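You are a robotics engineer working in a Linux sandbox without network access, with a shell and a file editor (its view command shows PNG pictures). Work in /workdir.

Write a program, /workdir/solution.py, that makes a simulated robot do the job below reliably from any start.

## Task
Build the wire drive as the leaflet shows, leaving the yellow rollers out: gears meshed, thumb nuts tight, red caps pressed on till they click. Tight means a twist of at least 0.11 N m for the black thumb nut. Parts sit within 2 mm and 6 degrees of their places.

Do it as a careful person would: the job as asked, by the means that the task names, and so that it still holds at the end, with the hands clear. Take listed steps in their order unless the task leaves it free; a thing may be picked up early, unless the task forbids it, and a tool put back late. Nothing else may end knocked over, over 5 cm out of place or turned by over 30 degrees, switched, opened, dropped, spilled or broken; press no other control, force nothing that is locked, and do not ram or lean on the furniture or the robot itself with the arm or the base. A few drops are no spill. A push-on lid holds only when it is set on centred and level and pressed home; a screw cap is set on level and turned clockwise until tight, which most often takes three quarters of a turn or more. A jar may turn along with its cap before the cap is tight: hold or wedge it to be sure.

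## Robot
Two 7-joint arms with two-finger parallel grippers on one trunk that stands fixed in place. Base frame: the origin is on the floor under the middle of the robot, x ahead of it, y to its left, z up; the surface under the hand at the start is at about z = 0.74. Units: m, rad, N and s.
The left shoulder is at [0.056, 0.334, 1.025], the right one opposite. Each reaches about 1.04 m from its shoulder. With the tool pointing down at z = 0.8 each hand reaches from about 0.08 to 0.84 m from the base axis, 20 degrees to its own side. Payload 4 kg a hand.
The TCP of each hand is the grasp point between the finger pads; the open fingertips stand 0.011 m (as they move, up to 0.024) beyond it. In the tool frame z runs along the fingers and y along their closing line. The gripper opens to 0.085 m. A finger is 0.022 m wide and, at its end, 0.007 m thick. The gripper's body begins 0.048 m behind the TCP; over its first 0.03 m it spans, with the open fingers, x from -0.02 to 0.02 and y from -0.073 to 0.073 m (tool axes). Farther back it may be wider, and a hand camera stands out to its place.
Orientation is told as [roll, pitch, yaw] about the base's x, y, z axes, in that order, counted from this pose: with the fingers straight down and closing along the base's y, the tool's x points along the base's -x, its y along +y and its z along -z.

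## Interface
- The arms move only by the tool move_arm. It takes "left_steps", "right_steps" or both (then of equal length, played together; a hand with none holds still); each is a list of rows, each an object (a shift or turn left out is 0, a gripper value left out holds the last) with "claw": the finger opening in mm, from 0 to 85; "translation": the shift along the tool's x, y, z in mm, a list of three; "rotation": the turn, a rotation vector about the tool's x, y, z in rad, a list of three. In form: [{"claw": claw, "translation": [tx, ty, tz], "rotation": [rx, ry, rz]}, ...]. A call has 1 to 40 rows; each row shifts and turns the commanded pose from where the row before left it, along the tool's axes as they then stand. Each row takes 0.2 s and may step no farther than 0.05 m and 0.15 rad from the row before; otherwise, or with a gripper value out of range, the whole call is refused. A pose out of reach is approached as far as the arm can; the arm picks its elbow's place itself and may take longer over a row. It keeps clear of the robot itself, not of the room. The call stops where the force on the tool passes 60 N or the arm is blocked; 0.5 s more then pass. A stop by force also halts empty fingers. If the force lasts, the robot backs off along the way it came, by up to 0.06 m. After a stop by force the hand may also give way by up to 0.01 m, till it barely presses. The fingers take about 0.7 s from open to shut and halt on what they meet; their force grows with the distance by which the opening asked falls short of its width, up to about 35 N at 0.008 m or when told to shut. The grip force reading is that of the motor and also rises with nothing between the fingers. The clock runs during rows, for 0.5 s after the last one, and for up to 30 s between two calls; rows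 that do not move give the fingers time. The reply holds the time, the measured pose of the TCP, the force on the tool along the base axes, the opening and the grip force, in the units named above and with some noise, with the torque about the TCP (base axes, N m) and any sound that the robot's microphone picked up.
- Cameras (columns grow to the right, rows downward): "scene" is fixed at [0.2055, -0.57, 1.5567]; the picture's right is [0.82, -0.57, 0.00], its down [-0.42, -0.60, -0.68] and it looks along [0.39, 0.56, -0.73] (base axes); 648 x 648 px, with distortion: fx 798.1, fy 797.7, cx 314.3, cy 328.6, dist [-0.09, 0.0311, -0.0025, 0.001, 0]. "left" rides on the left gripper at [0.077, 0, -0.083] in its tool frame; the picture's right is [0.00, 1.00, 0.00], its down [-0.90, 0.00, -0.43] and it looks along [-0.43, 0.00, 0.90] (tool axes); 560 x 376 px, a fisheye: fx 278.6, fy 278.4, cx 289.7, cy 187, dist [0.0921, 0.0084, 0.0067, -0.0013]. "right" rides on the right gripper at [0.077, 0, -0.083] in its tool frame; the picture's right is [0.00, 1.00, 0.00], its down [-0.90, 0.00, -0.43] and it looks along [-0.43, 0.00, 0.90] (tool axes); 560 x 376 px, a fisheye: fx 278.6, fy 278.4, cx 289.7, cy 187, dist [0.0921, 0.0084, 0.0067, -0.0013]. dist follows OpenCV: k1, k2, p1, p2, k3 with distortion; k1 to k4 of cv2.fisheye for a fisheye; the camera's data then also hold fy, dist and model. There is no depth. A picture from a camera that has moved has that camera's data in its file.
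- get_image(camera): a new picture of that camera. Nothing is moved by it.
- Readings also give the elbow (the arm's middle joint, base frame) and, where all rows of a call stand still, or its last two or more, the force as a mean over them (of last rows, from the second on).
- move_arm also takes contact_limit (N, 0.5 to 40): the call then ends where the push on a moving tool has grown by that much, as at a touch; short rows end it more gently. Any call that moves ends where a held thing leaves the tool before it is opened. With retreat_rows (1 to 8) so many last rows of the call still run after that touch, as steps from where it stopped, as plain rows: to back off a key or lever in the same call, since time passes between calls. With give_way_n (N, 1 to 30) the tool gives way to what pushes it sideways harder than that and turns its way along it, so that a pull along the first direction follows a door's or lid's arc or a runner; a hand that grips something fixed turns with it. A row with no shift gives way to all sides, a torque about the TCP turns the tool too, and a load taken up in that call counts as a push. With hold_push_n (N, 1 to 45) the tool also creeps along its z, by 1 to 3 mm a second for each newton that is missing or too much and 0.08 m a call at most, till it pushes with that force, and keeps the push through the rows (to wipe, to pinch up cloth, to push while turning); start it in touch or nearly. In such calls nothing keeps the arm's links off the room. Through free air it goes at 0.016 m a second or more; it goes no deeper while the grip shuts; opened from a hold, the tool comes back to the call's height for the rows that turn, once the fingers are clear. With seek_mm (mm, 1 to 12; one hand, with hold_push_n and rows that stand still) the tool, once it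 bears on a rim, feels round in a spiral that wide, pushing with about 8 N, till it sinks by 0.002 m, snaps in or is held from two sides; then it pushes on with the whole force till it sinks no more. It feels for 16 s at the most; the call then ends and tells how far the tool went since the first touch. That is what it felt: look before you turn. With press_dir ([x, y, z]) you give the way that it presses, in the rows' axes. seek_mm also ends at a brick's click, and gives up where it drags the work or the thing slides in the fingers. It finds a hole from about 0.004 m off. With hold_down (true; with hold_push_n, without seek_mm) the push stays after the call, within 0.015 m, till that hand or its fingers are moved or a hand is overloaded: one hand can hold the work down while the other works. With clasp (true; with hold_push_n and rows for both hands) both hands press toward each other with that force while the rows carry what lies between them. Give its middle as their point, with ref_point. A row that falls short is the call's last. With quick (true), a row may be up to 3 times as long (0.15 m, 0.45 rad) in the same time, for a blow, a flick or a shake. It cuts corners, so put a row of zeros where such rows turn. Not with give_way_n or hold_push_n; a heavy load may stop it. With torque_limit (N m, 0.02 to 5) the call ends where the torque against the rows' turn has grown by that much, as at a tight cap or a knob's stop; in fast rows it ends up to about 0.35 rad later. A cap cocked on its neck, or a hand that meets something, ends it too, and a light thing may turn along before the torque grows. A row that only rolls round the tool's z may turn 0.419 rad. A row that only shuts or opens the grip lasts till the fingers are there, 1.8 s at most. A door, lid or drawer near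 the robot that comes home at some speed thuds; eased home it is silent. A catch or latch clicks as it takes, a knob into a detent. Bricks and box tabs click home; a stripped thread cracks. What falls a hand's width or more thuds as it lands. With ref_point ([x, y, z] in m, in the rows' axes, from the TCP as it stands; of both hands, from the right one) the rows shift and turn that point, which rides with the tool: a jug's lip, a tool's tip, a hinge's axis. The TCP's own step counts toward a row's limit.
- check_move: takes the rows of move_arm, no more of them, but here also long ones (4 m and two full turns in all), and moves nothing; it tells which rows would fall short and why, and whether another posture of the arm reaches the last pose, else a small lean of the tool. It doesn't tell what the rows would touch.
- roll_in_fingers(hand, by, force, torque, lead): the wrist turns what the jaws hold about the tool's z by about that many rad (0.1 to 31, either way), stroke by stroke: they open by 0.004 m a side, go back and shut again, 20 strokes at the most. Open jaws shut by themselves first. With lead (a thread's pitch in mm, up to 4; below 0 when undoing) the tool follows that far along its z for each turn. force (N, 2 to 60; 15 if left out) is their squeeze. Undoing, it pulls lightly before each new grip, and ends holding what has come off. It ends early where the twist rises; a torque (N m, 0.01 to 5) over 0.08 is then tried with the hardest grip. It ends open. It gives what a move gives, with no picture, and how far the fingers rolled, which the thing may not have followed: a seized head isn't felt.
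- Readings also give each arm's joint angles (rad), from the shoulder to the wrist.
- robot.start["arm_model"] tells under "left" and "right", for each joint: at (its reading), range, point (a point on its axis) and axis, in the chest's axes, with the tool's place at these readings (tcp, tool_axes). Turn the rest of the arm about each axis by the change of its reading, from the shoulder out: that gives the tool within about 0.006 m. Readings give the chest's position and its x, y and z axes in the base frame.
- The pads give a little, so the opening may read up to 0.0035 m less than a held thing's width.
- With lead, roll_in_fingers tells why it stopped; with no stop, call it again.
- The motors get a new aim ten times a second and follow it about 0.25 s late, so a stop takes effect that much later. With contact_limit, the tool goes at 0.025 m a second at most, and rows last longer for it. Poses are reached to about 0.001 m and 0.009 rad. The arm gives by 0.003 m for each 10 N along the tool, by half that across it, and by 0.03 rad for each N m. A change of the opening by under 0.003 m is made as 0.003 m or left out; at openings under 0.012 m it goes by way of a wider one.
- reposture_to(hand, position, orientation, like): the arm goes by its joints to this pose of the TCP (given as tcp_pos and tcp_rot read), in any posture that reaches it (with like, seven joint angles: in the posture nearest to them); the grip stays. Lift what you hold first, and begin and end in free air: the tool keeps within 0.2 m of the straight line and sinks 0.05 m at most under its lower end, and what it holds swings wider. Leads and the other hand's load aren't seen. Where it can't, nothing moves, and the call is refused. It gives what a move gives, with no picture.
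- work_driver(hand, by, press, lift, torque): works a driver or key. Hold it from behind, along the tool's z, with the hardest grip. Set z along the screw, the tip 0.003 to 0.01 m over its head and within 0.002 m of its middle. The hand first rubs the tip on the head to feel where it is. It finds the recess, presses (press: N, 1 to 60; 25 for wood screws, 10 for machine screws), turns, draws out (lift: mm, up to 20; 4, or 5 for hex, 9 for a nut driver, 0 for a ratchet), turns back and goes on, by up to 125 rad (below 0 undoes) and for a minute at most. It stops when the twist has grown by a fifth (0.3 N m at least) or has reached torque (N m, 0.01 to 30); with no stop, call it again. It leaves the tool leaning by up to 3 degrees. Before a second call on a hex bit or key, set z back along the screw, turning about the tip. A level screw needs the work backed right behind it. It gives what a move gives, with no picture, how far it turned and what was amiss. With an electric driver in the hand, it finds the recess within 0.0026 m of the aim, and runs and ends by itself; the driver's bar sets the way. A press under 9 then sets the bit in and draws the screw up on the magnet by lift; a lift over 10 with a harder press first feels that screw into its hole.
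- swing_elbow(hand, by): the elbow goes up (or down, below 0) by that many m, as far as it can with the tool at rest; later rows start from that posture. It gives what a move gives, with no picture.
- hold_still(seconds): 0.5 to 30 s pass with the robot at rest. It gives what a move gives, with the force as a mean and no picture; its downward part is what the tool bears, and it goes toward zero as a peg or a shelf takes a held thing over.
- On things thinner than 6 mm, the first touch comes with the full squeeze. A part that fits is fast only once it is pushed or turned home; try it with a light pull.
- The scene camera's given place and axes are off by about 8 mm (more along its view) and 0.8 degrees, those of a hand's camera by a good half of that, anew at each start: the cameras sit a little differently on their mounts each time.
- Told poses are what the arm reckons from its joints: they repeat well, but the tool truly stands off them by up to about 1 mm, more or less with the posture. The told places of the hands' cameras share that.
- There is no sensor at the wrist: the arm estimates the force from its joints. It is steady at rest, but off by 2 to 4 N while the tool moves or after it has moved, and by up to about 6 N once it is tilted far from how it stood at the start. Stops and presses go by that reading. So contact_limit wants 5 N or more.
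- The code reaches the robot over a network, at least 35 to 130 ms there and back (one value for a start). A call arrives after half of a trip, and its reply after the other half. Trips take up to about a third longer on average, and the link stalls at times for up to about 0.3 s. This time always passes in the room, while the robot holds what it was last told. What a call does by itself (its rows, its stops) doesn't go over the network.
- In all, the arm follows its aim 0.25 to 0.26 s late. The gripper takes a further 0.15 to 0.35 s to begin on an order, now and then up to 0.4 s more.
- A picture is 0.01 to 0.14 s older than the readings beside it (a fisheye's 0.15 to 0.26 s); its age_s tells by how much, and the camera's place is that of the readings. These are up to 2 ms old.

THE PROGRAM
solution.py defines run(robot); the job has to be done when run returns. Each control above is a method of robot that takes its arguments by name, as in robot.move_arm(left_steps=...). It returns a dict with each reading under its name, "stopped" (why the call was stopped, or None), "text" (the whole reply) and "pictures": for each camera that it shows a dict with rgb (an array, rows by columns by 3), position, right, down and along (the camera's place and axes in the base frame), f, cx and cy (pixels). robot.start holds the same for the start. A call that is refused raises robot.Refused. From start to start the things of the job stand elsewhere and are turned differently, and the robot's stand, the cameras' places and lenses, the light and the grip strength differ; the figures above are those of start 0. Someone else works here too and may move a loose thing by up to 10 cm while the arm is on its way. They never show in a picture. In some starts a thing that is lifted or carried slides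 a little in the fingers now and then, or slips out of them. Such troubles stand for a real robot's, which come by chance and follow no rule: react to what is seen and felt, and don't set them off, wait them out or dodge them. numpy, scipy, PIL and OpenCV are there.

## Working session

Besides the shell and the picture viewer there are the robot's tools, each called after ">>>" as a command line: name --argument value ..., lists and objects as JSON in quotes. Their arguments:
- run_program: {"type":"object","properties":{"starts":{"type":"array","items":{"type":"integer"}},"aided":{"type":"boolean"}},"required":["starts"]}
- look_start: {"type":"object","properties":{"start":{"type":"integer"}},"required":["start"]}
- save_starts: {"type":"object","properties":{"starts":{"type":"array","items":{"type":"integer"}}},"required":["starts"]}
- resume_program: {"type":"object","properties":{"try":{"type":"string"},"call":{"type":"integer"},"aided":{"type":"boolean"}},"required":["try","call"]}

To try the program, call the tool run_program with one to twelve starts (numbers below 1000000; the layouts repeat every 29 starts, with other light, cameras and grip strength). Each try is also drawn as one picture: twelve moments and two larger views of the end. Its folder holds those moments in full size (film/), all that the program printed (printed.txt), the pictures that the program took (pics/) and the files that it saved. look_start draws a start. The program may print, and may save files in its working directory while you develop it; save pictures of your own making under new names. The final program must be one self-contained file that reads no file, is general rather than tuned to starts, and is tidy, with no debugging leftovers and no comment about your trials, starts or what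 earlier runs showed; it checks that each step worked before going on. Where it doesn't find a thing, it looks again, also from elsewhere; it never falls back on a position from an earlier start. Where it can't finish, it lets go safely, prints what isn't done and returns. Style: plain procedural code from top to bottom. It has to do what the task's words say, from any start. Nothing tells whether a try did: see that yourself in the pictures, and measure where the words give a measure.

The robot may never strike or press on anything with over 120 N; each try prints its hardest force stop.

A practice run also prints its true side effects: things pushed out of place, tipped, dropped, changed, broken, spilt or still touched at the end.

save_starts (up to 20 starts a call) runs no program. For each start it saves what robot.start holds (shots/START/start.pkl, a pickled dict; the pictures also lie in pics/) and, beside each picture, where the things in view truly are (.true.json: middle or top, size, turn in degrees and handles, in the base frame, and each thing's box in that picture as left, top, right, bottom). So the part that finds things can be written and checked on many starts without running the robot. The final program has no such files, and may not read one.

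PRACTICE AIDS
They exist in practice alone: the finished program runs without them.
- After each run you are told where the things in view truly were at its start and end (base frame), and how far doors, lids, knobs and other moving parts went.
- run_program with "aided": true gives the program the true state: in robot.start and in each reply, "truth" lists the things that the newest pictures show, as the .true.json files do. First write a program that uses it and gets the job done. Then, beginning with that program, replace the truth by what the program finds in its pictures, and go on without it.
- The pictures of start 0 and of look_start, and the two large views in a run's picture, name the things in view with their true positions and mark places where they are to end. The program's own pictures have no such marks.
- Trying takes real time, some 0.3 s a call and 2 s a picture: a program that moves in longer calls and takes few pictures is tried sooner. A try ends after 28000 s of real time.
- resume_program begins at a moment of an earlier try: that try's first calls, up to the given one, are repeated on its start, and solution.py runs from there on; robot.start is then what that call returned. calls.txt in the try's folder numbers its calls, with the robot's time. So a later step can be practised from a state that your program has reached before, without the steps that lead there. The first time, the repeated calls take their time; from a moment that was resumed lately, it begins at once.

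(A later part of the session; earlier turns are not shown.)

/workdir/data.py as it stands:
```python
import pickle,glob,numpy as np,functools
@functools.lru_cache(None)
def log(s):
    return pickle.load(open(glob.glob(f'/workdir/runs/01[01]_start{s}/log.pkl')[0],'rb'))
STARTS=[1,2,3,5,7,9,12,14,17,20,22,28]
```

```bash
cd /workdir && cat src/20_vision.py src/30_parts.py
```

```text
# ---------------------------------------------------------------- cameras

def make_view(picture, tcp, opening, mount):
    """A picture with what is known of it. Its map 'solid' is 0 on the green mat and 1 on all else."""
    rgb = picture["rgb"].astype(np.float32)
    level = np.log(cv2.GaussianBlur(rgb, (0, 0), 0.7) + 6)
    green, yellow = level[..., 1] - level[..., 0], level[..., 1] - level[..., 2]
    on_mat = green > np.percentile(green, 60)
    red, yellow = np.median(green[on_mat]) - green, yellow - np.median(yellow[on_mat])
    strange = np.max([red - 0.5 * np.clip(yellow, 0, 0.22), -0.45 * yellow, 0.3 * yellow, (rgb[..., 1] - 230) / 80], 0)
    solid = np.clip(2 * strange / np.maximum(cv2.dilate(strange, np.ones((5, 5), np.uint8)), 0.24) - 0.5, 0, 1)
    told = np.array([picture["right"], picture["down"], picture["along"]], float).T
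    view = SimpleNamespace(rgb=rgb, red=red, yellow=yellow, solid=solid, tcp=np.array(tcp, float), opening=opening,
                           told=Rotation.from_matrix(told).as_matrix(), dist=picture["dist"],
                           focal=np.array([picture["f"], picture["fy"]]), centre=np.array([picture["cx"], picture["cy"]]))
    view.eye, view.axes = camera(view, mount)
    return view


def camera(view, mount):
    """The camera's place and axes. The mount is its offset from the TCP and its turn, in the told axes."""
    return view.tcp + view.told @ mount[:3], view.told @ turn_by(mount[3:])


def bend(view, angle):
    return np.polyval([*view.dist[::-1], 1.0], angle * angle)


def pixels(view, rays):
    across = np.linalg.norm(rays[..., :2], axis=-1, keepdims=True) + 1e-12
    angle = np.arctan2(across, rays[..., 2:])
    return view.centre + view.focal * rays[..., :2] / across * angle * bend(view, np.minimum(angle, 1.5))


def project(view, points):
    return pixels(view, (points - view.eye) @ view.axes)


def on_level(view, pixel, z):
    """The point at this height that is seen at the pixel."""
    flat = (pixel - view.centre) / view.focal
    angle = radius = np.linalg.norm(flat) + 1e-12
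    for _ in range(12):
        angle = radius / bend(view, angle)
    ray = view.axes @ [*(flat / radius * np.sin(angle)), np.cos(angle)]
    return view.eye + ray * (z - view.eye[2]) / min(ray[2], -1e-3)


def sample(image, at, outside=0.0):
    at = np.atleast_3d(at.T).T.astype(np.float32)
    return cv2.remap(image, at[..., 0], at[..., 1], cv2.INTER_LINEAR, borderValue=outside)


def contour(piece, eye, step):
    """Points along the outline of a convex piece as it is seen from the eye, and the way along it."""
    along = unit(piece.mean(0) - eye)
    across = unit(np.cross(along, [0.6, 0.8, 0.0]))
    seen = (piece - eye) @ np.array([across, np.cross(along, across), along]).T
    corners = piece[cv2.convexHull((seen[:, :2] / seen[:, 2:]).astype(np.float32), returnPoints=False).ravel()]
    corners = np.vstack([corners, corners[:1]])
    run = np.r_[0, np.cumsum(np.linalg.norm(np.diff(corners, axis=0), axis=1))]
    points = np.stack([np.interp(np.arange(0, run[-1], step), run, column) for column in corners.T], 1)
    return points, unit(np.roll(points, -1, 0) - np.roll(points, 1, 0))


def cover(view, pieces, margin=0):
    """The pixels that these pieces hide."""
    mask = np.zeros(view.solid.shape, np.uint8)
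    for piece in pieces:
        cv2.fillPoly(mask, [np.round(project(view, contour(piece, view.eye, 0.003)[0])).astype(np.int32)], 1)
    return cv2.dilate(mask, cv2.getStructuringElement(cv2.MORPH_ELLIPSE, (2 * margin + 1,) * 2))


def own_hand(view):
    return placed(fingers(view.opening) + [PALM], view.tcp, view.told @ CAMERA_AXES.T)


# ---------------------------------------------------------------- fitting models to edges

def edge_pixels(view, rays, ways):
    """Where a model's edge points fall in the picture, and the normals of the edges there."""
    at = pixels(view, rays)
    return at, unit(pixels(view, rays + 1e-4 * ways) - at)[:, ::-1] * [1, -1]


def edge_maps(view, hidden):
    """For eight directions, how much more the picture changes along each than across it."""
    level = np.log(cv2.GaussianBlur(view.rgb, (0, 0), 0.8) + 12)
    down, right = np.gradient(level, axis=(0, 1))
    along = np.array([np.linalg.norm(right * np.cos(a) + down * np.sin(a), axis=2) for a in np.arange(8) * np.pi / 8])
    across = np.roll(along, 4, 0)
    maps = (along - across) / (along + across + 0.12) * (hidden == 0)
    return np.pad(np.float32(maps), ((0, 0), (MARGIN, MARGIN), (MARGIN, MARGIN)))


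def edge_scores(view, maps, points, ways, reach):
    """How well a model's edges agree with the picture's, for each shift of them by up to reach pixels."""
    at, normal = edge_pixels(view, (points - view.eye) @ view.axes, ways @ view.axes)
    directions = np.round(np.arctan2(normal[:, 1], normal[:, 0]) * 8 / np.pi).astype(int) % 8
    size = 2 * reach + 1
    corners = np.clip(np.round(at).astype(int) + MARGIN - reach, 0, np.array(maps.shape[:0:-1]) - size)
    return sum(maps[k, row:row + size, column:column + size] for k, (column, row) in zip(directions, corners)) / len(at)


def find_edges(view, hidden, rays, ways, reach):
    """For each model point, the strongest edge within reach across it: pixel, normal and whether it counts."""
    at, normal = edge_pixels(view, rays, ways)
    offsets = np.arange(-reach - 1.5, reach + 1.51, 0.25)
    line = at[:, None] + normal[:, None] * offsets[:, None]
    if reach > 3:
        profile = 100 * cv2.blur(sample(view.solid, line), (7, 1))
        strength = np.maximum(profile[:, :-4] - profile[:, 4:], 0)
    else:
        profile = sample(view.rgb, line)
        strength = np.linalg.norm(profile[:, 4:] - profile[:, :-4], axis=2)
    offsets = offsets[2:-2]
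    crests = strength[:, 4:-4] * (strength[:, 4:-4] >= np.maximum(strength[:, 3:-5], strength[:, 5:-3]))
    peak = np.argmax(crests * np.exp(-0.5 * (offsets[4:-4] / (reach + 0.5)) ** 2), 1)[:, None] + np.arange(9)
    strength = np.take_along_axis(strength, peak, 1)
    weight = np.maximum(strength - 0.5 * strength.max(1, keepdims=True), 0) + 1e-9
    offset = (weight * offsets[peak]).sum(1) / weight.sum(1)
    in_sight = sample(hidden, line[:, [0, -1]], 1).max(1) == 0
    return at + normal * offset[:, None], normal, in_sight, in_sight & (crests.max(1) > 6)


def fit_edges(views, hidden, edges_of, camera_of, guess, spread, reaches):
    """Varies the guess till a model's edges lie on those in the views.

    camera_of(values, k) gives the k-th camera in the model's frame, edges_of(eye) the edges seen from there.
    Returns the values, and for each view how many edge points are in sight and what share of them fit."""
    spread = np.array(spread, float)
    change = np.zeros(len(spread))
    for reach in reaches:
        matches = []
        for k, view in enumerate(views):
            eye, axes = camera_of(guess + change * spread, k)
            points, ways = edges_of(eye)
            matches.append((points, *find_edges(view, hidden[k], (points - eye) @ axes, ways @ axes, reach)))

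        def misfits(trial):
            for k, (points, target, normal, _, _) in enumerate(matches):
                eye, axes = camera_of(guess + trial * spread, k)
                yield ((pixels(views[k], (points - eye) @ axes) - target) * normal).sum(1)

        misfit = np.concatenate(list(misfits(change)))
        slopes = np.stack([np.concatenate(list(misfits(change + 0.01 * step))) - misfit
                           for step in np.eye(len(change))], 1) / 0.01
        counts = np.concatenate([match[4] for match in matches])
        step = np.zeros(len(change))
        for scale in (reach, reach / 2, reach / 4, reach / 4, reach / 4):
            weighted = slopes.T * (counts / (1 + ((misfit + slopes @ step) / scale) ** 2) / max(1.0, reach / 3) ** 2)
            step = -np.linalg.solve(weighted @ slopes + np.eye(len(change)), weighted @ misfit + change)
        change = change + step
    support = [(match[3].sum(), (match[4] & (abs(misfit) < 0.8)).sum() / max(match[3].sum(), 1))
               for match, misfit in zip(matches, misfits(change))]
    return guess + change * spread, np.array(support)


def tooth_phase(view, image, hidden, centre, radius, count):
    """The direction of a tooth, from the ripple of the image round a wheel."""
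    angles = np.linspace(0, 2 * np.pi, 360, endpoint=False)
    at = project(view, centre + radius * np.stack([np.cos(angles), np.sin(angles), 0 * angles], 1))
    values, in_sight = sample(image, at)[0], sample(hidden, at, 1)[0] == 0
    ripple = (values - uniform_filter1d(values, 360 // count, mode="wrap")) * np.exp(1j * count * angles)
    return np.angle((ripple * in_sight).sum()) / count


# ---------------------------------------------------------------- the plate

def spot_plate(view):
    """The likeliest place of a slab with a brass wheel on it: score and [x, y, z, yaw]."""
    cell, half = 0.003, 30
    z = TABLE_GUESS + PLATE_HEIGHT
    grid = np.stack(np.broadcast_arrays(np.arange(0.1, 1.0, cell)[:, None], np.arange(-0.6, 0.6, cell), z), -1)
    at = project(view, grid)
    known = 1 - sample(cover(view, own_hand(view), 15), at, 1).astype(np.float32)
    brass = np.clip(sample(view.yellow, at) / 0.3, 0, 1) * sample(view.solid, at) * known
    grey = (2 * sample(view.solid, at) - 1) * known - brass
    near = cell * np.stack([*np.mgrid[-half:half + 1, -half:half + 1], np.zeros((2 * half + 1,) * 2)], -1)
    best = (0.0, None)
    for yaw in np.radians(np.arange(-180, 180, 6)):
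        local = near @ turn_z(yaw)
        beyond = np.maximum(local - PLATE.max(0), PLATE.min(0) - local)[..., :2].max(-1)
        wheel = np.linalg.norm((local - PINION)[..., :2], axis=-1) < 0.015
        slab, round_it = (beyond < 0) & ~wheel, (beyond > 0) & (beyond < 0.012)
        score = (np.maximum(cv2.matchTemplate(grey, np.float32(slab / slab.sum() - round_it / round_it.sum()), cv2.TM_CCORR), 0)
                 * cv2.matchTemplate(brass, np.float32(wheel / wheel.sum()), cv2.TM_CCORR))
        i, j = np.unravel_index(score.argmax(), score.shape)
        if score[i, j] > best[0]:
            best = (score[i, j], np.array([*grid[i + half, j + half], yaw]))
    return best


def plate_edges(eye):
    return contour(PLATE, eye, 0.003)


def calibrate(views, plate, mount, reaches):
    """Finds the plate and the camera's true mount together, from views of the plate from all round."""
    def camera_of(values, k):
        eye, axes = camera(views[k], values[4:10])
        play = values[10 + 6 * k:16 + 6 * k]
        frame = turn_z(values[3])
        return (eye + play[:3] - values[:3]) @ frame, frame.T @ axes @ turn_by(play[3:])

    hidden = [cover(view, own_hand(view), 14) for view in views]
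    spread = [0.02, 0.02, 0.01, 0.1] + [0.008] * 3 + [0.012] * 3 + ([0.0003] * 3 + [0.001] * 3) * len(views)
    values, support = fit_edges(views, hidden, plate_edges, camera_of, np.r_[plate, mount, np.zeros(6 * len(views))],
                                spread, reaches)
    for view in views:
        view.eye, view.axes = camera(view, values[4:10])
    return values[:4], values[4:10], np.median(support[:, 1])
# ---------------------------------------------------------------- finding the parts

def colour_of(view, window, inside):
    red, yellow = view.red[window][inside], view.yellow[window][inside]
    if np.percentile(yellow, 80) > 0.3:
        return "brass"
    if np.percentile(red, 70) > 0.6:
        return "red"
    return "blue" if np.percentile(yellow, 20) < -0.42 and np.percentile(red, 30) < 0.08 else "grey"


def hub_contrast(view, position):
    """How much brighter a gear's hub at about this place would be than its bore."""
    tops = position + MM * np.stack([*np.mgrid[-3:3.1:0.5, -3:3.1:0.5].reshape(2, -1), np.full(169, 10)], 1)
    ring, bore = [np.log(sample(view.rgb, project(view, tops[:, None] + drum((radius, 0))[::2])).mean(2) + 10)
                  for radius in (6.8, 3)]
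    return (np.percentile(ring, 20, axis=1) - np.median(bore, axis=1)).max()


def stances(name):
    """The ways in which a part may rest on the table."""
    return [turn_z(yaw) for yaw in np.arange(0, np.pi, 0.26 if name == "guide" else 4)]


def stencil(view, name, position, axes, corner, size):
    """The pixels that a part would fill, in a square of this size."""
    def filled(piece):
        mask = np.zeros((size, size), np.uint8)
        outline = cv2.convexHull(np.int32(16 * (project(view, piece @ axes.T + position) - corner)))
        return cv2.fillConvexPoly(mask, outline, 1, shift=4) > 0

    inside = np.any([filled(piece) for piece in KINDS[name].body], 0)
    return inside & ~np.all([filled(rim) for rim in KINDS[name].bore], 0) if KINDS[name].bore else inside


def match_stencil(view, hidden, name, axes, pixel, table):
    """Slides a part's outline about near the pixel. Returns the part at the best place, with its score."""
    z = table - min((piece @ axes[2]).min() for piece in KINDS[name].body)
    position = on_level(view, pixel, z)
    scale = view.focal[0] / np.linalg.norm(position - view.eye)
    half, slide, band = int(0.03 * scale) + 4, int(0.009 * scale) + 2, int(0.003 * scale) + 1
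    corner = np.round(pixel).astype(int) - half
    inside = stencil(view, name, position, axes, corner, 2 * half + 1)
    outside = (cv2.dilate(np.uint8(inside), cv2.getStructuringElement(cv2.MORPH_ELLIPSE, (2 * band + 1,) * 2)) > 0) & ~inside
    patch = np.stack(np.meshgrid(*(corner[:, None] - slide + np.arange(2 * (half + slide) + 1))), -1)
    known = np.float32(sample(hidden, patch, 1) == 0)
    solid = sample(view.solid, patch) * known
    (solid_in, known_in), (solid_out, known_out) = [
        [cv2.matchTemplate(image, np.float32(mask / max(mask.sum(), 1)), cv2.TM_CCORR) for image in (solid, known)]
        for mask in (inside, outside)]
    score = solid_in / np.maximum(known_in, 0.85) - solid_out / np.maximum(known_out, 0.05)
    row, column = np.unravel_index(score.argmax(), score.shape)
    position = on_level(view, pixel + [column - slide, row - slide], z)
    bonus = 0.15 * min(hub_contrast(view, position), 1) - 0.12 if name == "gear" else 0
    return SimpleNamespace(name=name, position=position, axes=axes, score=score[row, column] + bonus,
                           clarity=MM * scale * min(known_in[row, column], known_out[row, column]) ** 3)


def detect(view, hidden, table):
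    """The parts that lie on the table in this view."""
    mask = cv2.morphologyEx(np.uint8((view.solid > 0.5) & (hidden == 0)), cv2.MORPH_CLOSE, np.ones((3, 3), np.uint8))
    for outline in cv2.findContours(mask, cv2.RETR_LIST, cv2.CHAIN_APPROX_SIMPLE)[0]:
        if cv2.contourArea(outline) < 2500:
            cv2.drawContours(mask, [outline], 0, 1, -1)
    depth = cv2.distanceTransform(mask, cv2.DIST_L2, 5)
    peaks = np.argwhere((depth >= cv2.dilate(depth, np.ones((9, 9), np.uint8))) & (depth > 3))
    found, tried = [], []
    for row, column in sorted(peaks, key=lambda peak: -depth[tuple(peak)]):
        pixel, radius = np.array([column, row], float), depth[row, column]
        ray = on_level(view, pixel, table) - view.eye
        distance = np.linalg.norm(ray)
        if (distance > 0.55 or -ray[2] < 0.45 * distance or not 0.0035 < radius * distance / view.focal[0] < 0.026
                or any(np.linalg.norm(pixel - other) < 1.2 * wide for other, wide in tried)):
            continue
        tried.append((pixel, radius))
        window = np.s_[max(row - int(radius), 0):row + int(radius) + 1, max(column - int(radius), 0):column + int(radius) + 1]
        colour = colour_of(view, window, mask[window] > 0)
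        found += [match_stencil(view, hidden, name, axes, pixel, table)
                  for name in KINDS if KINDS[name].colour == colour for axes in stances(name)]
    parts = []
    for part in sorted(found, key=lambda part: -part.score):
        if part.score > 0.5 and all(np.linalg.norm((part.position - other.position)[:2]) > 0.022 for other in parts):
            parts.append(part)
    return parts


def gear_teeth(eye):
    """The top edges of a gear's flanks, but for those behind its hub. One tooth points along x."""
    rise = np.array([0.2, 0.5, 0.8])
    flank = 15.64 + 4.08 * rise + 0.5j * (2.74 - 1.83 * rise + 3.2 * rise * (1 - rise))
    slope = 4.08 + 0.5j * (3.2 * (1 - 2 * rise) - 1.83)
    turns = np.exp(2j * np.pi * np.arange(18) / 18)[:, None]
    at = (turns * np.r_[flank, flank.conj(), 19.85]).ravel()
    way = (turns * np.r_[-slope, slope.conj(), 1j]).ravel()
    points = MM * np.stack([at.real, at.imag, np.full(len(at), -2.0)], 1)
    at_hub_top = points + (eye - points) * 0.012 / (eye[2] + 0.002)
    in_sight = np.linalg.norm(at_hub_top[:, :2], axis=1) > 0.0095
    return points[in_sight], unit(np.stack([way.real, way.imag, 0 * way.real], 1))[in_sight]


def part_edges(name, eye):
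    shape = KINDS[name]
    pieces = shape.body + shape.rims * int(eye[2] > shape.height)
    edges = [contour(piece, eye, 0.0012) for piece in pieces]
    if name == "gear" and eye[2] > shape.height:
        edges[0] = gear_teeth(eye)
    return [np.vstack(column) for column in zip(*edges)]


def refine(view, hidden, part, shifts, turns, reaches=(3, 2, 1.5, 1.5)):
    """Fits a part's edges to the view; it may shift and turn along these vectors. Adds the share that fits."""
    def pose_of(values):
        return part.position + values[:len(shifts)] @ shifts, turn_by(values[len(shifts):] @ turns) @ part.axes

    def camera_of(values, _):
        position, axes = pose_of(values)
        return (view.eye - position) @ axes, axes.T @ view.axes

    count = len(shifts) + len(turns)
    values, support = fit_edges([view], [hidden], lambda eye: part_edges(part.name, eye), camera_of,
                                np.zeros(count), np.ones(count), reaches)
    position, axes = pose_of(values)
    return changed(part, position=position, axes=axes, fit=support[0, 1])


def edges_of(view, part):
    points, ways = part_edges(part.name, (view.eye - part.position) @ part.axes)
    return points @ part.axes.T + part.position, ways @ part.axes.T


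def pin_down(view, hidden, part, within=0.014):
    """The exact place and turn of a part that rests on the table near where it is thought to be."""
    maps, pixel = edge_maps(view, hidden), project(view, part.position)
    reach = int(within * view.focal[0] / np.linalg.norm(part.position - view.eye))
    period = KINDS[part.name].period
    guesses = []
    for twist in np.arange(0, period, min(period / 4, 0.13)) if period else [0.0]:
        guess = changed(part, axes=turn_z(twist))
        scores = edge_scores(view, maps, *edges_of(view, guess), reach)
        peaks = np.argwhere(scores >= cv2.dilate(scores, np.ones((5, 5), np.uint8)))
        guesses += [changed(guess, position=on_level(view, pixel + peak[::-1] - reach, part.position[2]),
                            score=scores[tuple(peak)]) for peak in peaks]
    guesses.sort(key=lambda guess: -guess.score)
    return max((refine(view, hidden, guess, 0.002 * np.eye(3)[:2], [0.1 * UP]) for guess in guesses[:4]),
               key=lambda fitted: fitted.fit + fitted.score)
```

```bash
cd /workdir && cat src/40_survey.py src/50_plan.py
```

```text
# ---------------------------------------------------------------- knowing what lies where

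CELL = 0.004
GRID = np.stack(np.broadcast_arrays(np.arange(0.0, 1.1, CELL)[:, None], np.arange(-0.8, 0.8, CELL), 0.0), -1)


def look(bot, hand):
    picture = bot.robot.get_image(camera=hand)["pictures"][hand]
    return make_view(picture, bot.read[hand + "_tcp_pos"], bot.read[hand + "_grip_width"], bot.arm[hand].mount)


def view_pose(hand, target, winding, lean, distance):
    """The pose from which the camera has the target in plain sight, ahead of the fingers."""
    pose = np.array([0.0, 0.0, 0.0, yaw_at(hand, target, winding), lean])
    pose[:3] = target - tool_axes(pose) @ (distance * np.array([-0.243, 0.0, 0.97]) + CAMERA_IN_TOOL)
    return within_reach(hand, pose)


def look_from(bot, hand, pose):
    if not travel(bot, hand, pose, claw=0.085, rest=2):
        park(bot, hand)
        travel(bot, hand, pose, claw=0.085, rest=2)
    return look(bot, hand)


def table_of(bot, hand):
    """Each arm has its own reckoning of where the plate and the table are."""
    return bot.arm[hand].plate[2] - PLATE_HEIGHT


def body(part):
    return placed(KINDS[part.name].body, part.position, part.axes)


def radius_of(part):
    return np.linalg.norm((np.vstack(body(part)) - part.position)[:, :2], axis=1).max()


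def apart(one, other):
    return np.linalg.norm((one - other)[..., :2], axis=-1)


def fixture(bot, hand):
    """The plate and all that belongs on it so far."""
    plate = bot.arm[hand].plate
    pieces = [PLATE] + UNDER_PLATE + ON_PLATE + [piece for part in bot.built for piece in body(part)]
    return placed(pieces, plate[:3], turn_z(plate[3]))


def forget(bot, part):
    bot.parts = [other for other in bot.parts if other is not part]


def notice(bot, hand, view):
    """Brings the list of loose parts and the map of the bare mat up to date. Returns the pixels that are hidden."""
    hidden = cover(view, own_hand(view) + fixture(bot, hand), 2)
    bare = cv2.erode(np.uint8((view.solid < 0.3) & (hidden == 0)), np.ones((3, 3), np.uint8))
    bot.bare |= sample(bare, project(view, GRID + UP * table_of(bot, hand))) > 0
    for part in bot.parts:
        if sample(bare, project(view, part.position + drum((400 * KINDS[part.name].width, 0)))).mean() > 0.7:
            forget(bot, part)
    for seen in detect(view, hidden, table_of(bot, hand)):
        same = [part for part in bot.parts
                if apart(part.position, seen.position) < 0.75 * (radius_of(part) + radius_of(seen))]
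        for part in same:
            forget(bot, part)
        part = max(same, key=lambda known: max(known.votes.values()), default=changed(seen, votes={}, failures=[]))
        weight = seen.clarity ** 2 * (seen.score - 0.4) * (5 if seen.name == "yellow roller" else 1)
        part.votes[seen.name] = part.votes.get(seen.name, 0) + weight
        part.name = max(part.votes, key=part.votes.get)
        if seen.clarity >= min(part.clarity, 0.7):
            part.position, part.axes, part.clarity = seen.position, seen.axes, seen.clarity
        bot.parts.append(part)
    return hidden


def lookouts(bot, hand):
    """Poses high over this arm's half of the table, the likeliest first."""
    places = [(0.42, 0.2, 0.0), (0.62, 0.24, -0.25), (0.55, 0.05, 0.0), (0.36, 0.34, 0.0), (0.58, 0.34, -0.1),
              (0.36, 0.02, 0.0), (0.68, 0.1, -0.3)]
    return [np.array([x, y * SIDE[hand], bot.table + SURVEY_HEIGHT, yaw_at(hand, (x, y * SIDE[hand]), 0.3), lean])
            for x, y, lean in places]


def find_plate(bot, hand):
    """Looks over the table till the plate is found. Returns it, and the views that were taken."""
    views = []
    for count, pose in enumerate(lookouts(bot, hand)):
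        views.append(look_from(bot, hand, pose))
        if count > 0:
            score, plate = max(map(spot_plate, views[-2:]), key=lambda found: found[0])
            if score > 0.2:
                views.append(look_from(bot, hand, view_pose(hand, plate[:3], 0.4, 0.0, 0.26)))
                score, plate = spot_plate(views[-1])
                if score > 0.65:
                    return plate, views
    raise Trouble("the fixture plate was not found")


def survey(bot, hand):
    """Finds the plate, learns how this hand's camera is mounted, and notes the parts that lie about."""
    arm = bot.arm[hand]
    for _ in range(3):
        plate, views = find_plate(bot, hand)
        close = [look_from(bot, hand, view_pose(hand, plate[:3], *how))
                 for how in [(0.5, 0, 0.17), (0.5, -0.5, 0.17), (1.4, 0, 0.17), (1.9, -0.45, 0.17),
                             (2.5, 0, 0.17), (3.4, 0, 0.17), (3.4, 0.45, 0.2)]]
        plate, mount = max(spot_plate(close[0]), (0.5, plate), key=lambda found: found[0])[1], arm.mount
        for count, reaches in [(1, (12, 6, 3)), (3, (12, 6, 3)), (len(close), (10, 5, 2, 1.5, 1.5))]:
            plate, mount, support = calibrate(close[:count], plate, mount, reaches)
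        dbg("cal", hand, plate * 1000, (mount - arm.mount) * 1000, support)  #DBG
        if support > 0.6:
            break
    else:
        raise Trouble("the fixture plate could not be measured")
    arm.plate, arm.mount, bot.table = plate, mount, plate[2] - PLATE_HEIGHT
    for view in views + close:
        view.eye, view.axes = camera(view, mount)
        notice(bot, hand, view)
    centre = plate[:3] + turn_z(plate[3]) @ (PINION + 0.004 * UP)
    bot.pinion_tooth = tooth_phase(close[0], close[0].rgb[..., 0].copy(), cover(close[0], own_hand(close[0])),
                                   centre, 0.0165, 16) - plate[3]
    dbg("pinion", np.degrees(bot.pinion_tooth))  #DBG


def candidates(bot, name):
    """The loose parts of this kind that are still needed, the surest first."""
    needed = sum(step[0] == name for step in STEPS[len(bot.built):])
    parts = [part for part in bot.parts if part.name == name and len(part.failures) < 6]
    return sorted(parts, key=lambda part: -part.votes[name] / (1 + len(part.failures)))[:needed]


def search(bot, name):
    """Looks all over the table, and round the plate from each side, till a part of this kind is seen."""
    for round_plate in (False, True):
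        for hand in sorted(HANDS, key=lambda hand: hand != bot.busy):
            poses = [view_pose(hand, bot.arm[hand].plate[:3] + [x, y * SIDE[hand], 0.0], winding, 0.0, 0.24)
                     for x, y, winding in [(-0.1, 0, 0.4), (0, 0.12, 2.0), (0.12, 0, 3.4), (0.15, 0.15, 3.2)]]
            for pose in poses if round_plate else lookouts(bot, hand):
                notice(bot, hand, look_from(bot, hand, pose))
                if candidates(bot, name):
                    return
    raise Trouble(f"no {name} was found on the table")
# ---------------------------------------------------------------- choosing grasps

PICK_SPARE = 0.009
PLACE_SPARE = 0.005


def hand_points(opening):
    """Points all over the hand, in the tool's frame."""
    shares = np.linspace(0, 1, 9)[:, None, None, None]
    points = np.vstack([(piece + shares * (piece[:, None] - piece)).reshape(-1, 3)
                        for piece in fingers(opening) + [PALM] + WRIST])
    return points[np.unique(np.round(points / 0.002), axis=0, return_index=True)[1]]


def surroundings(bot, hand, but=None):
    """How far each known thing extends in a fan of directions, and how deep each cell lies in unknown ground."""
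    plate = bot.arm[hand].plate
    ways = np.vstack([drum((1000, 0))[::2] @ turn_z(plate[3]).T, 2 * UP])
    pieces = fixture(bot, hand) + [piece for part in bot.parts if part is not but for piece in body(part)]
    known = bot.bare | (apart(GRID, plate[:3]) < 0.125)
    for part in bot.parts:
        known = known | (apart(GRID, part.position) < radius_of(part) + 0.012)
    known = cv2.morphologyEx(np.uint8(known), cv2.MORPH_CLOSE, np.ones((3, 3), np.uint8))
    depth = CELL * (cv2.distanceTransform(1 - known, cv2.DIST_L2, 5) - cv2.distanceTransform(known, cv2.DIST_L2, 5))
    return SimpleNamespace(ways=ways, limits=np.array([(piece @ ways.T).max(0) for piece in pieces]),
                           depth=depth, table=table_of(bot, hand))


def clearance(room, points, enough):
    """The room that these points have on their way straight down. What is unknown counts as a steep hill."""
    depth = sample(room.depth, (points - GRID[0, 0])[:, [1, 0]] / CELL, 1.0)[0]
    free = min(enough, ((points[:, 2] - room.table) / 2.3 - depth).min())
    along = points @ room.ways.T
    for limits in room.limits[(along.min(0) - room.limits).max(1) < enough]:
        free = min(free, (along[along[:, -1] < limits[-1] + enough] - limits).max(1).min())
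    return free


def width_at(part, yaw):
    """The width that the fingers meet when they close on the part at this yaw."""
    if part.name == "guide" and abs(wrap(yaw - turn_of(part.axes), np.pi)) > np.pi / 4:
        return 0.0196
    return KINDS[part.name].width


def grasp_pose(part, yaw, lean):
    shape = KINDS[part.name]
    tips = shape.grip - shape.height / 2 + max(0.0, 0.011 * abs(np.sin(lean)) - 0.0012)
    pose = np.array([*(part.position + UP * tips), yaw, lean])
    pose[:3] -= tool_axes(pose)[:, 2] * fingertip(width_at(part, yaw))
    return pose


def grasp_yaws(hand, part, step):
    """The yaws that the wrist can take at the part, in such steps from the part's own turn."""
    first = SIDE[hand] * (turn_of(part.axes) - yaw_at(hand, part.position, 0.25)) % step
    return yaw_at(hand, part.position, np.arange(0.25 + first, 4.8, step))


def best_grasp(hand, part, room, yaws, leans, spare, failures=()):
    """The way to hold the part with most room for the hand and a clear sight for its camera, or None."""
    grasps, points = [], {}
    for lean in leans:
        for yaw in yaws:
            pose, width = grasp_pose(part, yaw, lean), width_at(part, yaw)
            reach = stretch(hand, at_height(pose, room.table + TRAVEL_HEIGHT))
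            if not (0.38 if lean else 0.2) < reach < REACH or SIDE[hand] * pose[1] < -0.15:
                continue
            if width not in points:
                points[width] = hand_points(width + spare)
            axes = tool_axes(pose)
            free = clearance(room, points[width] @ axes.T + pose[:3], 0.006)
            sight = clearance(room, np.linspace(part.position + 0.01 * UP, pose[:3] + axes @ CAMERA_IN_TOOL, 30), 0.02)
            winding = SIDE[hand] * (yaw - azimuth(hand, pose))
            cost = (1.0 * (0.006 - free) / MM + 4 * max(0.002 - free, 0) / MM + 0.1 * (0.02 - sight) / MM
                    + 0.15 * abs(winding - 1.0) + 10 * max(reach - 0.6, 0) + 3 * max(-SIDE[hand] * pose[1], 0) + 4 * abs(lean)
                    + sum(2.0 for other, tried in failures if other == hand and abs(tried - yaw) < 0.5))
            grasps.append(SimpleNamespace(hand=hand, part=part, pose=pose, width=width, free=free, cost=cost))
    return min(grasps, key=lambda grasp: grasp.cost, default=None)


def seat_of(bot, hand, step, home=False):
    """The part of this step in its place on the plate."""
    name, x, y, home_foot, set_on_foot = step
    plate = bot.arm[hand].plate
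    local = MM * np.array([x, y, home_foot if home else set_on_foot]) + UP * KINDS[name].height / 2
    return SimpleNamespace(name=name, position=plate[:3] + turn_z(plate[3]) @ local, axes=turn_z(plate[3] + np.pi / 2))


def plan_place(bot, hand, step):
    seat = seat_of(bot, hand, step)
    yaws = grasp_yaws(hand, seat, np.pi if seat.name == "guide" else np.pi / 90)
    return best_grasp(hand, seat, surroundings(bot, hand), yaws, [0.0], PLACE_SPARE)


def plan_pick(bot, step, parts):
    """The best grasp on any of these parts. It is 'direct' if the part can be fitted from that grasp."""
    grasps = []
    for hand in HANDS:
        place = plan_place(bot, hand, step)
        for part in parts:
            room = surroundings(bot, hand, but=part)
            steps = (np.pi, np.pi / 2) if part.name == "guide" else (0.13, 0.13)
            direct = place and best_grasp(hand, part, room, grasp_yaws(hand, part, steps[0]), [0.0],
                                          PICK_SPARE, part.failures)
            if direct:
                grasps.append(changed(direct, direct=True, cost=direct.cost + 0.5 * place.cost + 0.3 * (hand != bot.busy)))
            if not direct or direct.free < 0.003:
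                other = best_grasp(hand, part, room, grasp_yaws(hand, part, steps[1]),
                                   [0.0, -0.15, 0.15, -0.3, 0.3, -0.45, 0.45], PICK_SPARE, part.failures)
                if other:
                    grasps.append(changed(other, direct=False, cost=other.cost + 8))
    if not grasps:
        raise Trouble(f"the {step[0]} is out of reach")
    return min(grasps, key=lambda grasp: grasp.cost)


def plan_set_down(bot, held, step):
    """A free spot on the mat from which the held part can be taken again and fitted: the pose to let go in."""
    hand = held.hand
    room = surroundings(bot, hand)
    plate = bot.arm[hand].plate[:3]
    spots = GRID[::5, ::5][(room.depth[::5, ::5] < -0.04) & (apart(GRID[::5, ::5], plate) < 0.3)]
    spots = spots + UP * (room.table + KINDS[held.name].height / 2)
    takers = [taker for taker in HANDS if plan_place(bot, taker, step)]
    grasps = []
    for spot in spots[np.argsort(apart(spots, plate - [0.1, 0.0, 0.0]))]:
        if not any(0.25 < apart(spot, shoulder(taker)) < 0.66 and SIDE[taker] * spot[1] > -0.12 for taker in takers):
            continue
        free = clearance(room, spot[None], 0.06)
        part = SimpleNamespace(name=held.name, position=spot, axes=np.eye(3))
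        grasp = free > 0.04 and best_grasp(hand, part, room, grasp_yaws(hand, part, 0.26), [held.lean], 0.016)
        if grasp:
            grasps.append(changed(grasp, cost=grasp.cost + 0.2 * (0.06 - free) / MM))
        if len(grasps) > 25:
            break
    if not grasps:
        raise Trouble(f"there is no free spot for the {held.name}")
    grasp = min(grasps, key=lambda grasp: grasp.cost)
    return carrying_pose(held, grasp.part.position, grasp.pose[3])


def carrying_pose(held, position, yaw):
    """The pose of the hand that puts the held part's middle at this position."""
    pose = np.array([*position, yaw, held.lean])
    pose[:3] -= tool_axes(pose) @ held.offset
    return pose
```

```bash
cd /workdir && cat src/60_handle.py src/70_build.py src/x_dev.py build.py lib.py
```

```text
# ---------------------------------------------------------------- picking up and setting down

def lower(bot, hand, pose, pace=0.003, limit=8, **options):
    """Goes to the pose slowly and stops at a touch. Returns how far above it the hand is then."""
    move(bot, hand, pose, pace=pace, contact_limit=limit, **options)
    return measured(bot, hand)[0][2] - pose[2]


def holding(bot, held):
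    return "left the tool" not in (bot.read["stopped"] or "") and bot.read[held.hand + "_grip_width"] > held.width - 0.0045


def look_about(bot, hand, point):
    """Looks at the mat all round this point, for a part that has been moved or has fallen."""
    arm = bot.arm[hand]
    rise(bot, hand)
    winding = np.clip(SIDE[hand] * (arm.pose[3] - azimuth(hand, arm.pose)), 0.3, 4.5)
    notice(bot, hand, look_from(bot, hand, view_pose(hand, np.array([*point[:2], bot.table]), winding, 0.0, 0.27)))


def aim(bot, grasp):
    """Brings the open fingers over the part and looks at it closely. Returns it as seen, or None if it isn't right."""
    hand, part, name = grasp.hand, grasp.part, grasp.part.name
    expected = part.position
    if not travel(bot, hand, grasp.pose, claw=grasp.width + PICK_SPARE):
        dbg("travel failed")  #DBG
        park(bot, hand)
        return None
    above = raised(grasp.pose, 0.04 - KINDS[name].grip)
    if lower(bot, hand, above, pace=0.005, limit=12, rest=2) > 0.003:
        dbg("blocked above")  #DBG
        look_about(bot, hand, expected)
        return None
    view = look(bot, hand)
    hidden = notice(bot, hand, view)
    if not any(part is other for other in bot.parts) or apart(part.position, expected) > 0.012:
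        dbg("gone", name, expected)  #DBG
        look_about(bot, hand, expected)
        return None
    seen = pin_down(view, hidden, part, table_of(bot, hand))
    dbg("aim", name, part.name, seen.position * 1000, (seen.position - expected) * 1000, "yaw", turn_of(seen.axes), "fit", seen.fit, "score", seen.score, part.votes)  #DBG
    if part.name != name or seen.fit < 0.42:
        return None
    part.position, part.axes = seen.position, seen.axes
    return seen


def pick_up(bot, grasp):
    """Takes the part. Returns how it lies in the hand, or None if it isn't held."""
    hand, part = grasp.hand, grasp.part
    yaw, lean = grasp.pose[3:]
    part.failures.append((hand, yaw))
    seen = aim(bot, grasp)
    if seen is None:
        return None
    if part.name == "guide":
        yaw += wrap(turn_of(seen.axes) - yaw, np.pi / 2)
    final = best_grasp(hand, seen, surroundings(bot, hand, but=part), [yaw], [lean], PICK_SPARE)
    if not final or final.width != grasp.width or abs(yaw - grasp.pose[3]) > 0.3 or final.free < min(grasp.free - 0.0005, 0.002):
        dbg("replan", final and final.free, grasp.free, yaw - grasp.pose[3])  #DBG
        return None
    lower(bot, hand, at_height(final.pose, bot.arm[hand].pose[2] - 0.003))
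    if lower(bot, hand, final.pose) > 0.0015:
        dbg("blocked")  #DBG
        return None
    dbg("down err", (measured(bot, hand)[0] - final.pose[:3]) * 1000)  #DBG
    width = set_claw(bot, hand, final.width - 0.009)
    if not -0.0035 < width - final.width < 0.0015:
        dbg("bad width", width)  #DBG
        set_claw(bot, hand, final.width + PICK_SPARE)
        return None
    view = look(bot, hand)
    hidden = cover(view, own_hand(view)[2:] + fixture(bot, hand), 2)
    gripped = refine(view, hidden, seen, 0.001 * np.eye(3)[:2], [0.04 * UP])
    position, axes = measured(bot, hand)
    held = SimpleNamespace(hand=hand, name=part.name, width=final.width, lean=lean,
                           offset=(gripped.position - position) @ axes, twist=turn_of(gripped.axes) - turn_of(axes @ DOWN))
    dbg("held", width, "offset", held.offset * 1000, "shift", (gripped.position - seen.position) @ axes * 1000, "twist", wrap(turn_of(gripped.axes) - turn_of(seen.axes)), "fit", gripped.fit)  #DBG
    bot.bare |= apart(GRID, part.position) < radius_of(part) + 0.012
    forget(bot, part)
    bot.held = held
    rise(bot, hand)
    return held if holding(bot, held) else lost(bot, held)


def lost(bot, held):
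    """Lets a part that has slipped from the fingers come to rest, and looks where it is."""
    print(f"The {held.name} slipped out of the fingers.")
    bot.held = None
    point = measured(bot, held.hand)[0]
    bot.read = bot.robot.hold_still(seconds=2)
    look_about(bot, held.hand, point)


def carry(bot, held, pose):
    """Takes the held part to the travel height over this pose. False if it was lost on the way."""
    for _ in range(2):
        arrived = travel(bot, held.hand, pose)
        if not holding(bot, held):
            lost(bot, held)
            return False
        if arrived:
            return True
        park(bot, held.hand)
    raise Trouble(f"the arm can't get to where the {held.name} is to go")


def let_go(bot, held, spare):
    set_claw(bot, held.hand, held.width + spare)
    bot.held = None


def set_down(bot, held, step):
    """Puts the held part on a free spot of the mat."""
    hand = held.hand
    pose = plan_set_down(bot, held, step)
    dbg("set down", pose)  #DBG
    if carry(bot, held, pose):
        lower(bot, hand, raised(pose, 0.01), pace=0.005, limit=12)
        lower(bot, hand, raised(pose, -0.001), pace=0.002)
        let_go(bot, held, PICK_SPARE)
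        rise(bot, hand, rest=2)
        notice(bot, hand, look(bot, hand))
# ---------------------------------------------------------------- fitting the parts

STILL = {"translation": [0.0, 0.0, 0.0]}


def meshing_tooth(bot, step):
    """Where a tooth of this gear has to point, on the plate, to meet a gap of the wheel that drives it."""
    place = MM * np.array([*step[1:3], 0.0])
    driver, tooth, count = PINION, bot.pinion_tooth, 16
    for part in bot.built:
        if apart(part.position, place) < 0.04:
            driver, tooth, count = part.position, turn_of(part.axes), 18
    way = np.arctan2(*(place - driver)[[1, 0]])
    return way + np.pi - wrap(tooth - way, 2 * np.pi / count) * count / 18 + np.pi / 18


def seek(bot, hand):
    """Presses lightly and feels round till the held part sinks."""
    bot.read = bot.robot.move_arm(**{hand + "_steps": [STILL] * 5}, hold_push_n=10, seek_mm=3)
    follow_reading(bot, hand, 1)


def slide_on(bot, held, pose):
    """Lowers the held part onto its post, feeling for the way where it is held up. True if it went on."""
    hand, arm = held.hand, bot.arm[held.hand]
    entry = table_of(bot, hand) + PLATE_HEIGHT + 0.031 + KINDS[held.name].height / 2 + held.offset[2]
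    move(bot, hand, at_height(pose, entry + 0.02), pace=0.02)
    lower(bot, hand, at_height(pose, entry))
    dbg("entry err", (measured(bot, hand)[0] - at_height(pose, entry)[:3]) * 1000, bot.read[hand + "_tcp_rot"])  #DBG
    goal = raised(pose, -0.002)
    for twist in (0.045, -0.045, 0.09, -0.09, 0.135, -0.135, 0.18, 0.0):
        gap = lower(bot, hand, goal, pace=0.002) - 0.002
        dbg("gap", gap * 1000, (measured(bot, hand)[0] - pose[:3])[:2] * 1000, bot.read[hand + "_ft_force"])  #DBG
        if not holding(bot, held) or gap < 0.003:
            break
        if held.name != "gear" or gap > 0.011:
            seek(bot, hand)
            goal[:2] = arm.pose[:2]
            dbg("seek", (arm.pose - pose)[:3] * 1000)  #DBG
            if arm.pose[2] - pose[2] < gap - 0.002:
                continue
        goal[3] = pose[3] + twist
        move(bot, hand, raised(arm.pose, 0.002), at_height(goal, arm.pose[2] + 0.002), pace=0.002)
    return holding(bot, held) and gap < 0.003


def tighten(bot, held):
    """Runs the thumb nut down its stud till it is tight."""
    hand = held.hand
    for _ in range(6):
        bot.read = bot.robot.roll_in_fingers(hand=hand, by=14, force=25, torque=0.22, lead=1.0)
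        bot.held = None
        follow_reading(bot, hand, 1)
        dbg("rolled", bot.read.get("fingers rolled"), bot.arm[hand].pose)  #DBG
        if "torque asked for" in (bot.read["stopped"] or ""):
            return True
    return False


def press_cap(bot, hand, seat, yaw):
    """Presses the cap with the shut fingertips till it clicks."""
    arm = bot.arm[hand]
    top = np.array([*(seat.position + UP * (KINDS["cap"].height / 2 + fingertip(0.0))), yaw, 0.0])
    move(bot, hand, at_height(arm.pose, top[2] + 0.012), raised(top, 0.012), pace=0.01)
    set_claw(bot, hand, 0.0)
    gap = lower(bot, hand, raised(top, -0.003), pace=0.002)
    dbg("cap touch", gap * 1000 - 3)  #DBG
    for force in (30, 45, 45):
        bot.read = bot.robot.move_arm(**{hand + "_steps": [STILL] * 10}, hold_push_n=force)
        follow_reading(bot, hand, 1)
        dbg("press", force, (arm.pose - top)[:3] * 1000, bot.read[hand + "_ft_force"])  #DBG
        if "snap" in str(bot.read.get("heard")):
            return True
    return False


def inspect(bot, hand, step, twist):
    """Looks at the part on the plate. Returns it in the plate's frame if it sits in its place, or None."""
    arm, seat = bot.arm[hand], seat_of(bot, hand, step, home=True)
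    seat.axes = turn_z(twist)
    move(bot, hand, at_height(arm.pose, bot.table + 0.125), pace=0.02, rest=2)
    move(bot, hand, arm.pose, claw=0.06, rest=3)
    view = look(bot, hand)
    notice(bot, hand, view)
    seen = refine(view, cover(view, own_hand(view), 2), seat, np.diag([0.0004, 0.0004, 0.002]), [0.05 * UP])
    off = seen.position - seat.position
    dbg("inspect", step, off * 1000, wrap(turn_of(seen.axes) - twist), seen.fit)  #DBG
    if seen.fit < 0.3 or np.linalg.norm(off) > 0.002:
        return None
    frame = turn_z(arm.plate[3])
    return changed(seen, position=(seat.position - arm.plate[:3]) @ frame, axes=frame.T @ seen.axes)


def fit(bot, held, step):
    """Fits the held part. True if it is in its place, False if it is loose again and has to be fetched anew."""
    hand, arm = held.hand, bot.arm[held.hand]
    place = plan_place(bot, hand, step)
    seat, yaw = place.part, place.pose[3]
    if held.name == "gear":
        yaw += wrap(arm.plate[3] + meshing_tooth(bot, step) - held.twist - yaw, KINDS["gear"].period)
    elif held.name == "guide":
        yaw += wrap(turn_of(seat.axes) - held.twist - yaw, np.pi)
    pose = carrying_pose(held, seat.position, yaw)
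    dbg("place", step, pose, "free", place.free * 1000, "cost", place.cost)  #DBG
    if not carry(bot, held, pose):
        return False
    if not slide_on(bot, held, pose):
        if holding(bot, held):
            set_down(bot, held, step)
        else:
            lost(bot, held)
        return False
    twist = arm.pose[3] + held.twist
    if held.name == "thumb nut":
        if not tighten(bot, held):
            raise Trouble("a thumb nut doesn't get tight")
    else:
        let_go(bot, held, PLACE_SPARE)
    if held.name == "cap" and not press_cap(bot, hand, seat, yaw):
        raise Trouble("a cap doesn't click")
    part = inspect(bot, hand, step, twist)
    if part is None:
        raise Trouble(f"the {held.name} doesn't sit in its place")
    bot.built.append(part)
    if held.name == "thumb nut":
        park(bot, hand)
    return True


def install(bot, step):
    """Fetches a part for this step of the leaflet and fits it."""
    name = step[0]
    for _ in range(14):
        if not candidates(bot, name):
            search(bot, name)
        grasp = plan_pick(bot, step, candidates(bot, name))
        dbg("PICK", name, grasp.hand, grasp.pose, "direct", grasp.direct, "free", grasp.free * 1000, "cost", grasp.cost)  #DBG
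        held = pick_up(bot, grasp)
        if held and not grasp.direct:
            set_down(bot, held, step)
        elif held and fit(bot, held, step):
            return
    raise Trouble(f"the {name} could not be fitted")


def run(robot):
    arms = {hand: SimpleNamespace(position=np.zeros(3), axes=DOWN, pose=np.zeros(5), plate=None,
                                  mount=np.r_[CAMERA_IN_TOOL @ CAMERA_AXES, 0.0, 0.0, 0.0]) for hand in HANDS}
    bot = SimpleNamespace(robot=robot, read=robot.start, arm=arms, table=TABLE_GUESS, busy=None, held=None,
                          parts=[], built=[], bare=np.zeros(GRID.shape[:2], bool), pinion_tooth=0.0)
    dev_start(bot)  #DBG
    try:
        for hand in HANDS:
            follow_reading(bot, hand, 1)
            park(bot, hand)
        for hand in HANDS:
            survey(bot, hand)
        dev_parts(bot)  #DBG
        for step in STEPS:
            install(bot, step)
        look_from(bot, bot.busy, view_pose(bot.busy, bot.arm[bot.busy].plate[:3], 0.5, 0.0, 0.24))
        print("The wire drive is built.")
        return
    except (Trouble, robot.Refused) as trouble:
        print(f"Stopped, as {trouble}. Not done:", ", ".join(step[0] for step in STEPS[len(bot.built):]))
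        if bot.held:
            set_down(bot, bot.held, STEPS[len(bot.built)])
    if bot.busy:
        park(bot, bot.busy)
import pickle, time as _time, traceback, copy
np.set_printoptions(precision=3, suppress=True, linewidth=200)
_DEV = SimpleNamespace(file=None, bot=None, views=[], t0=_time.time())
def _fmt(a):
    if isinstance(a, (float, np.floating)): return '%.3f' % a
    if isinstance(a, dict): return '{' + ', '.join(f'{k}: {_fmt(v)}' for k, v in a.items()) + '}'
    return str(a)
def dbg(*args):
    if _DEV.file: print('%6.1f' % _DEV.bot.read.get('clock', 0), *map(_fmt, args), file=_DEV.file, flush=True)
class _Proxy:
    def __init__(self, robot): self.r = robot; self.Refused = robot.Refused; self.start = robot.start; self.n = 0
    def __getattr__(self, name):
        def call(**kw):
            r = getattr(self.r, name)(**kw); self.n += 1
            extra = {k: str(v)[:160] for k, v in r.items() if not k.startswith(('left', 'right', 'chest', 'arm_')) and k not in ('text', 'clock', 'pictures', 'truth') and v is not None}
            if extra and name != 'get_image': dbg('   call', self.n, name, extra)
            if name == 'get_image':
                b = _DEV.bot; h = kw['camera']
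                _DEV.views.append(dict(hand=h, read={k: v for k, v in b.read.items() if k not in ('pictures', 'text', 'truth')}, picture=r['pictures'][h], truth=r.get('truth'), call=self.n,
                                       built=[vars(p).copy() for p in b.built], parts=[copy.deepcopy(vars(p)) for p in b.parts], held=b.held and vars(b.held).copy(), by=[f.name for f in traceback.extract_stack()[-5:-2]]))
                dbg('   view', len(_DEV.views) - 1, 'call', self.n, _DEV.views[-1]['by'][-2:], b.read[h + '_joint angles'])
            return r
        return call
def dev_start(bot):
    _DEV.file = open('dbg.txt', 'w'); _DEV.bot = bot; bot.robot = _Proxy(bot.robot)
def dev_parts(bot):
    for p in sorted(bot.parts, key=lambda p: p.name): dbg('part', p.name, p.position, p.clarity, p.votes)
_run = run
def run(robot):
    try: _run(robot)
    finally:
        b = _DEV.bot
        pickle.dump(dict(views=_DEV.views, cal={h: (b.arm[h].plate, b.arm[h].mount) for h in HANDS}, bare=b.bare), open('log.pkl', 'wb'))
        print('real %.0f s, clock %.0f, pictures %d' % (_time.time() - _DEV.t0, b.read.get('clock', 0), len(_DEV.views)))
import sys,glob
dev=len(sys.argv)>1 and sys.argv[1]=='dev'
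parts=sorted(glob.glob('/workdir/src/[0-9]*.py'))+(['/workdir/src/x_dev.py']+sys.argv[2:] if dev else [])
s='\n\n'.join(open(p).read() for p in parts)
if not dev: s=''.join(l for l in s.splitlines(True) if not l.rstrip().endswith('#DBG'))
compile(s,'solution.py','exec');open('/workdir/solution.py','w').write(s);print(len(s.splitlines()),'lines')
import glob,time,pickle,sys,functools,copy
for f in sorted(glob.glob('/workdir/src/[0-9]*.py')): exec(compile(open(f).read(),f,'exec'))
from data import *
from mont import mont
from truthlib import truth
np.set_printoptions(precision=2,suppress=True,linewidth=170)
MOUNT0=np.r_[CAMERA_IN_TOOL@CAMERA_AXES,0,0,0]
def V(l,mount=MOUNT0): return make_view(l[2],l[1][l[0]+'_tcp_pos'],l[1][l[0]+'_grip_width'],mount)
def draw(v,pieces,sc=1,im=None,col=(0,255,255)):
    if im is None: im=cv2.resize(v.rgb[:,:,::-1].astype(np.uint8),None,fx=sc,fy=sc,interpolation=cv2.INTER_CUBIC)
    for p in pieces: cv2.polylines(im,[np.round(((project(v,contour(p,v.eye,.001)[0])+.5)*sc-.5)*16).astype(np.int32)],True,col,1,cv2.LINE_AA,4)
    return im
import os
if os.path.exists('/workdir/cal.pkl'): CAL=pickle.load(open('/workdir/cal.pkl','rb'))
def W(s,i):
    l=log(s)[i];return V(l,CAL[s,l[0]][1])
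NAME={'drive gear':'gear','grooved blue roller':'blue roller','plain black roller':'black roller','grooved yellow roller':'yellow roller','brass wire guide':'guide','black thumb nut':'thumb nut','red axle cap':'cap'}
def HID(s,i,v):
    p=CAL[s,log(s)[i][0]][0]
    return cover(v,own_hand(v)+placed([PLATE]+UNDER_PLATE+ON_PLATE,p[:3],turn_z(p[3])),2)
def dbg(*a): print(*a)
@functools.lru_cache(4)
def R(run): return pickle.load(open(glob.glob(f'/workdir/runs/{run}')[0]+'/log.pkl','rb'))
def RV(run,i):
    d=R(run);l=d['views'][i];h=l['hand'];return make_view(l['picture'],l['read'][h+'_tcp_pos'],l['read'][h+'_grip_width'],d['cal'][h][1])
def RB(run,i):
    d=R(run);l=d['views'][i]
    return SimpleNamespace(arm={h:SimpleNamespace(plate=d['cal'][h][0],mount=d['cal'][h][1]) for h in HANDS},table=.74,busy=l['hand'],parts=[SimpleNamespace(**p) for p in copy.deepcopy(l['parts'])],built=[SimpleNamespace(**p) for p in l['built']],bare=d['bare'].copy(),held=l['held'] and SimpleNamespace(**l['held']),read=l['read'])
def crop(v,c,r=70,sc=2.4,pieces=(),pts=None):
    u=np.clip(project(v,np.array(c,float)).astype(int),r,[560-r,376-r]);im=draw(v,pieces,sc)
    if pts is not None:
        for q in (project(v,pts)+.5)*sc-.5: cv2.circle(im,(int(q[0]),int(q[1])),0,(255,255,0),1)
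    return im[int((u[1]-r)*sc):int((u[1]+r)*sc),int((u[0]-r)*sc):int((u[0]+r)*sc)]
```

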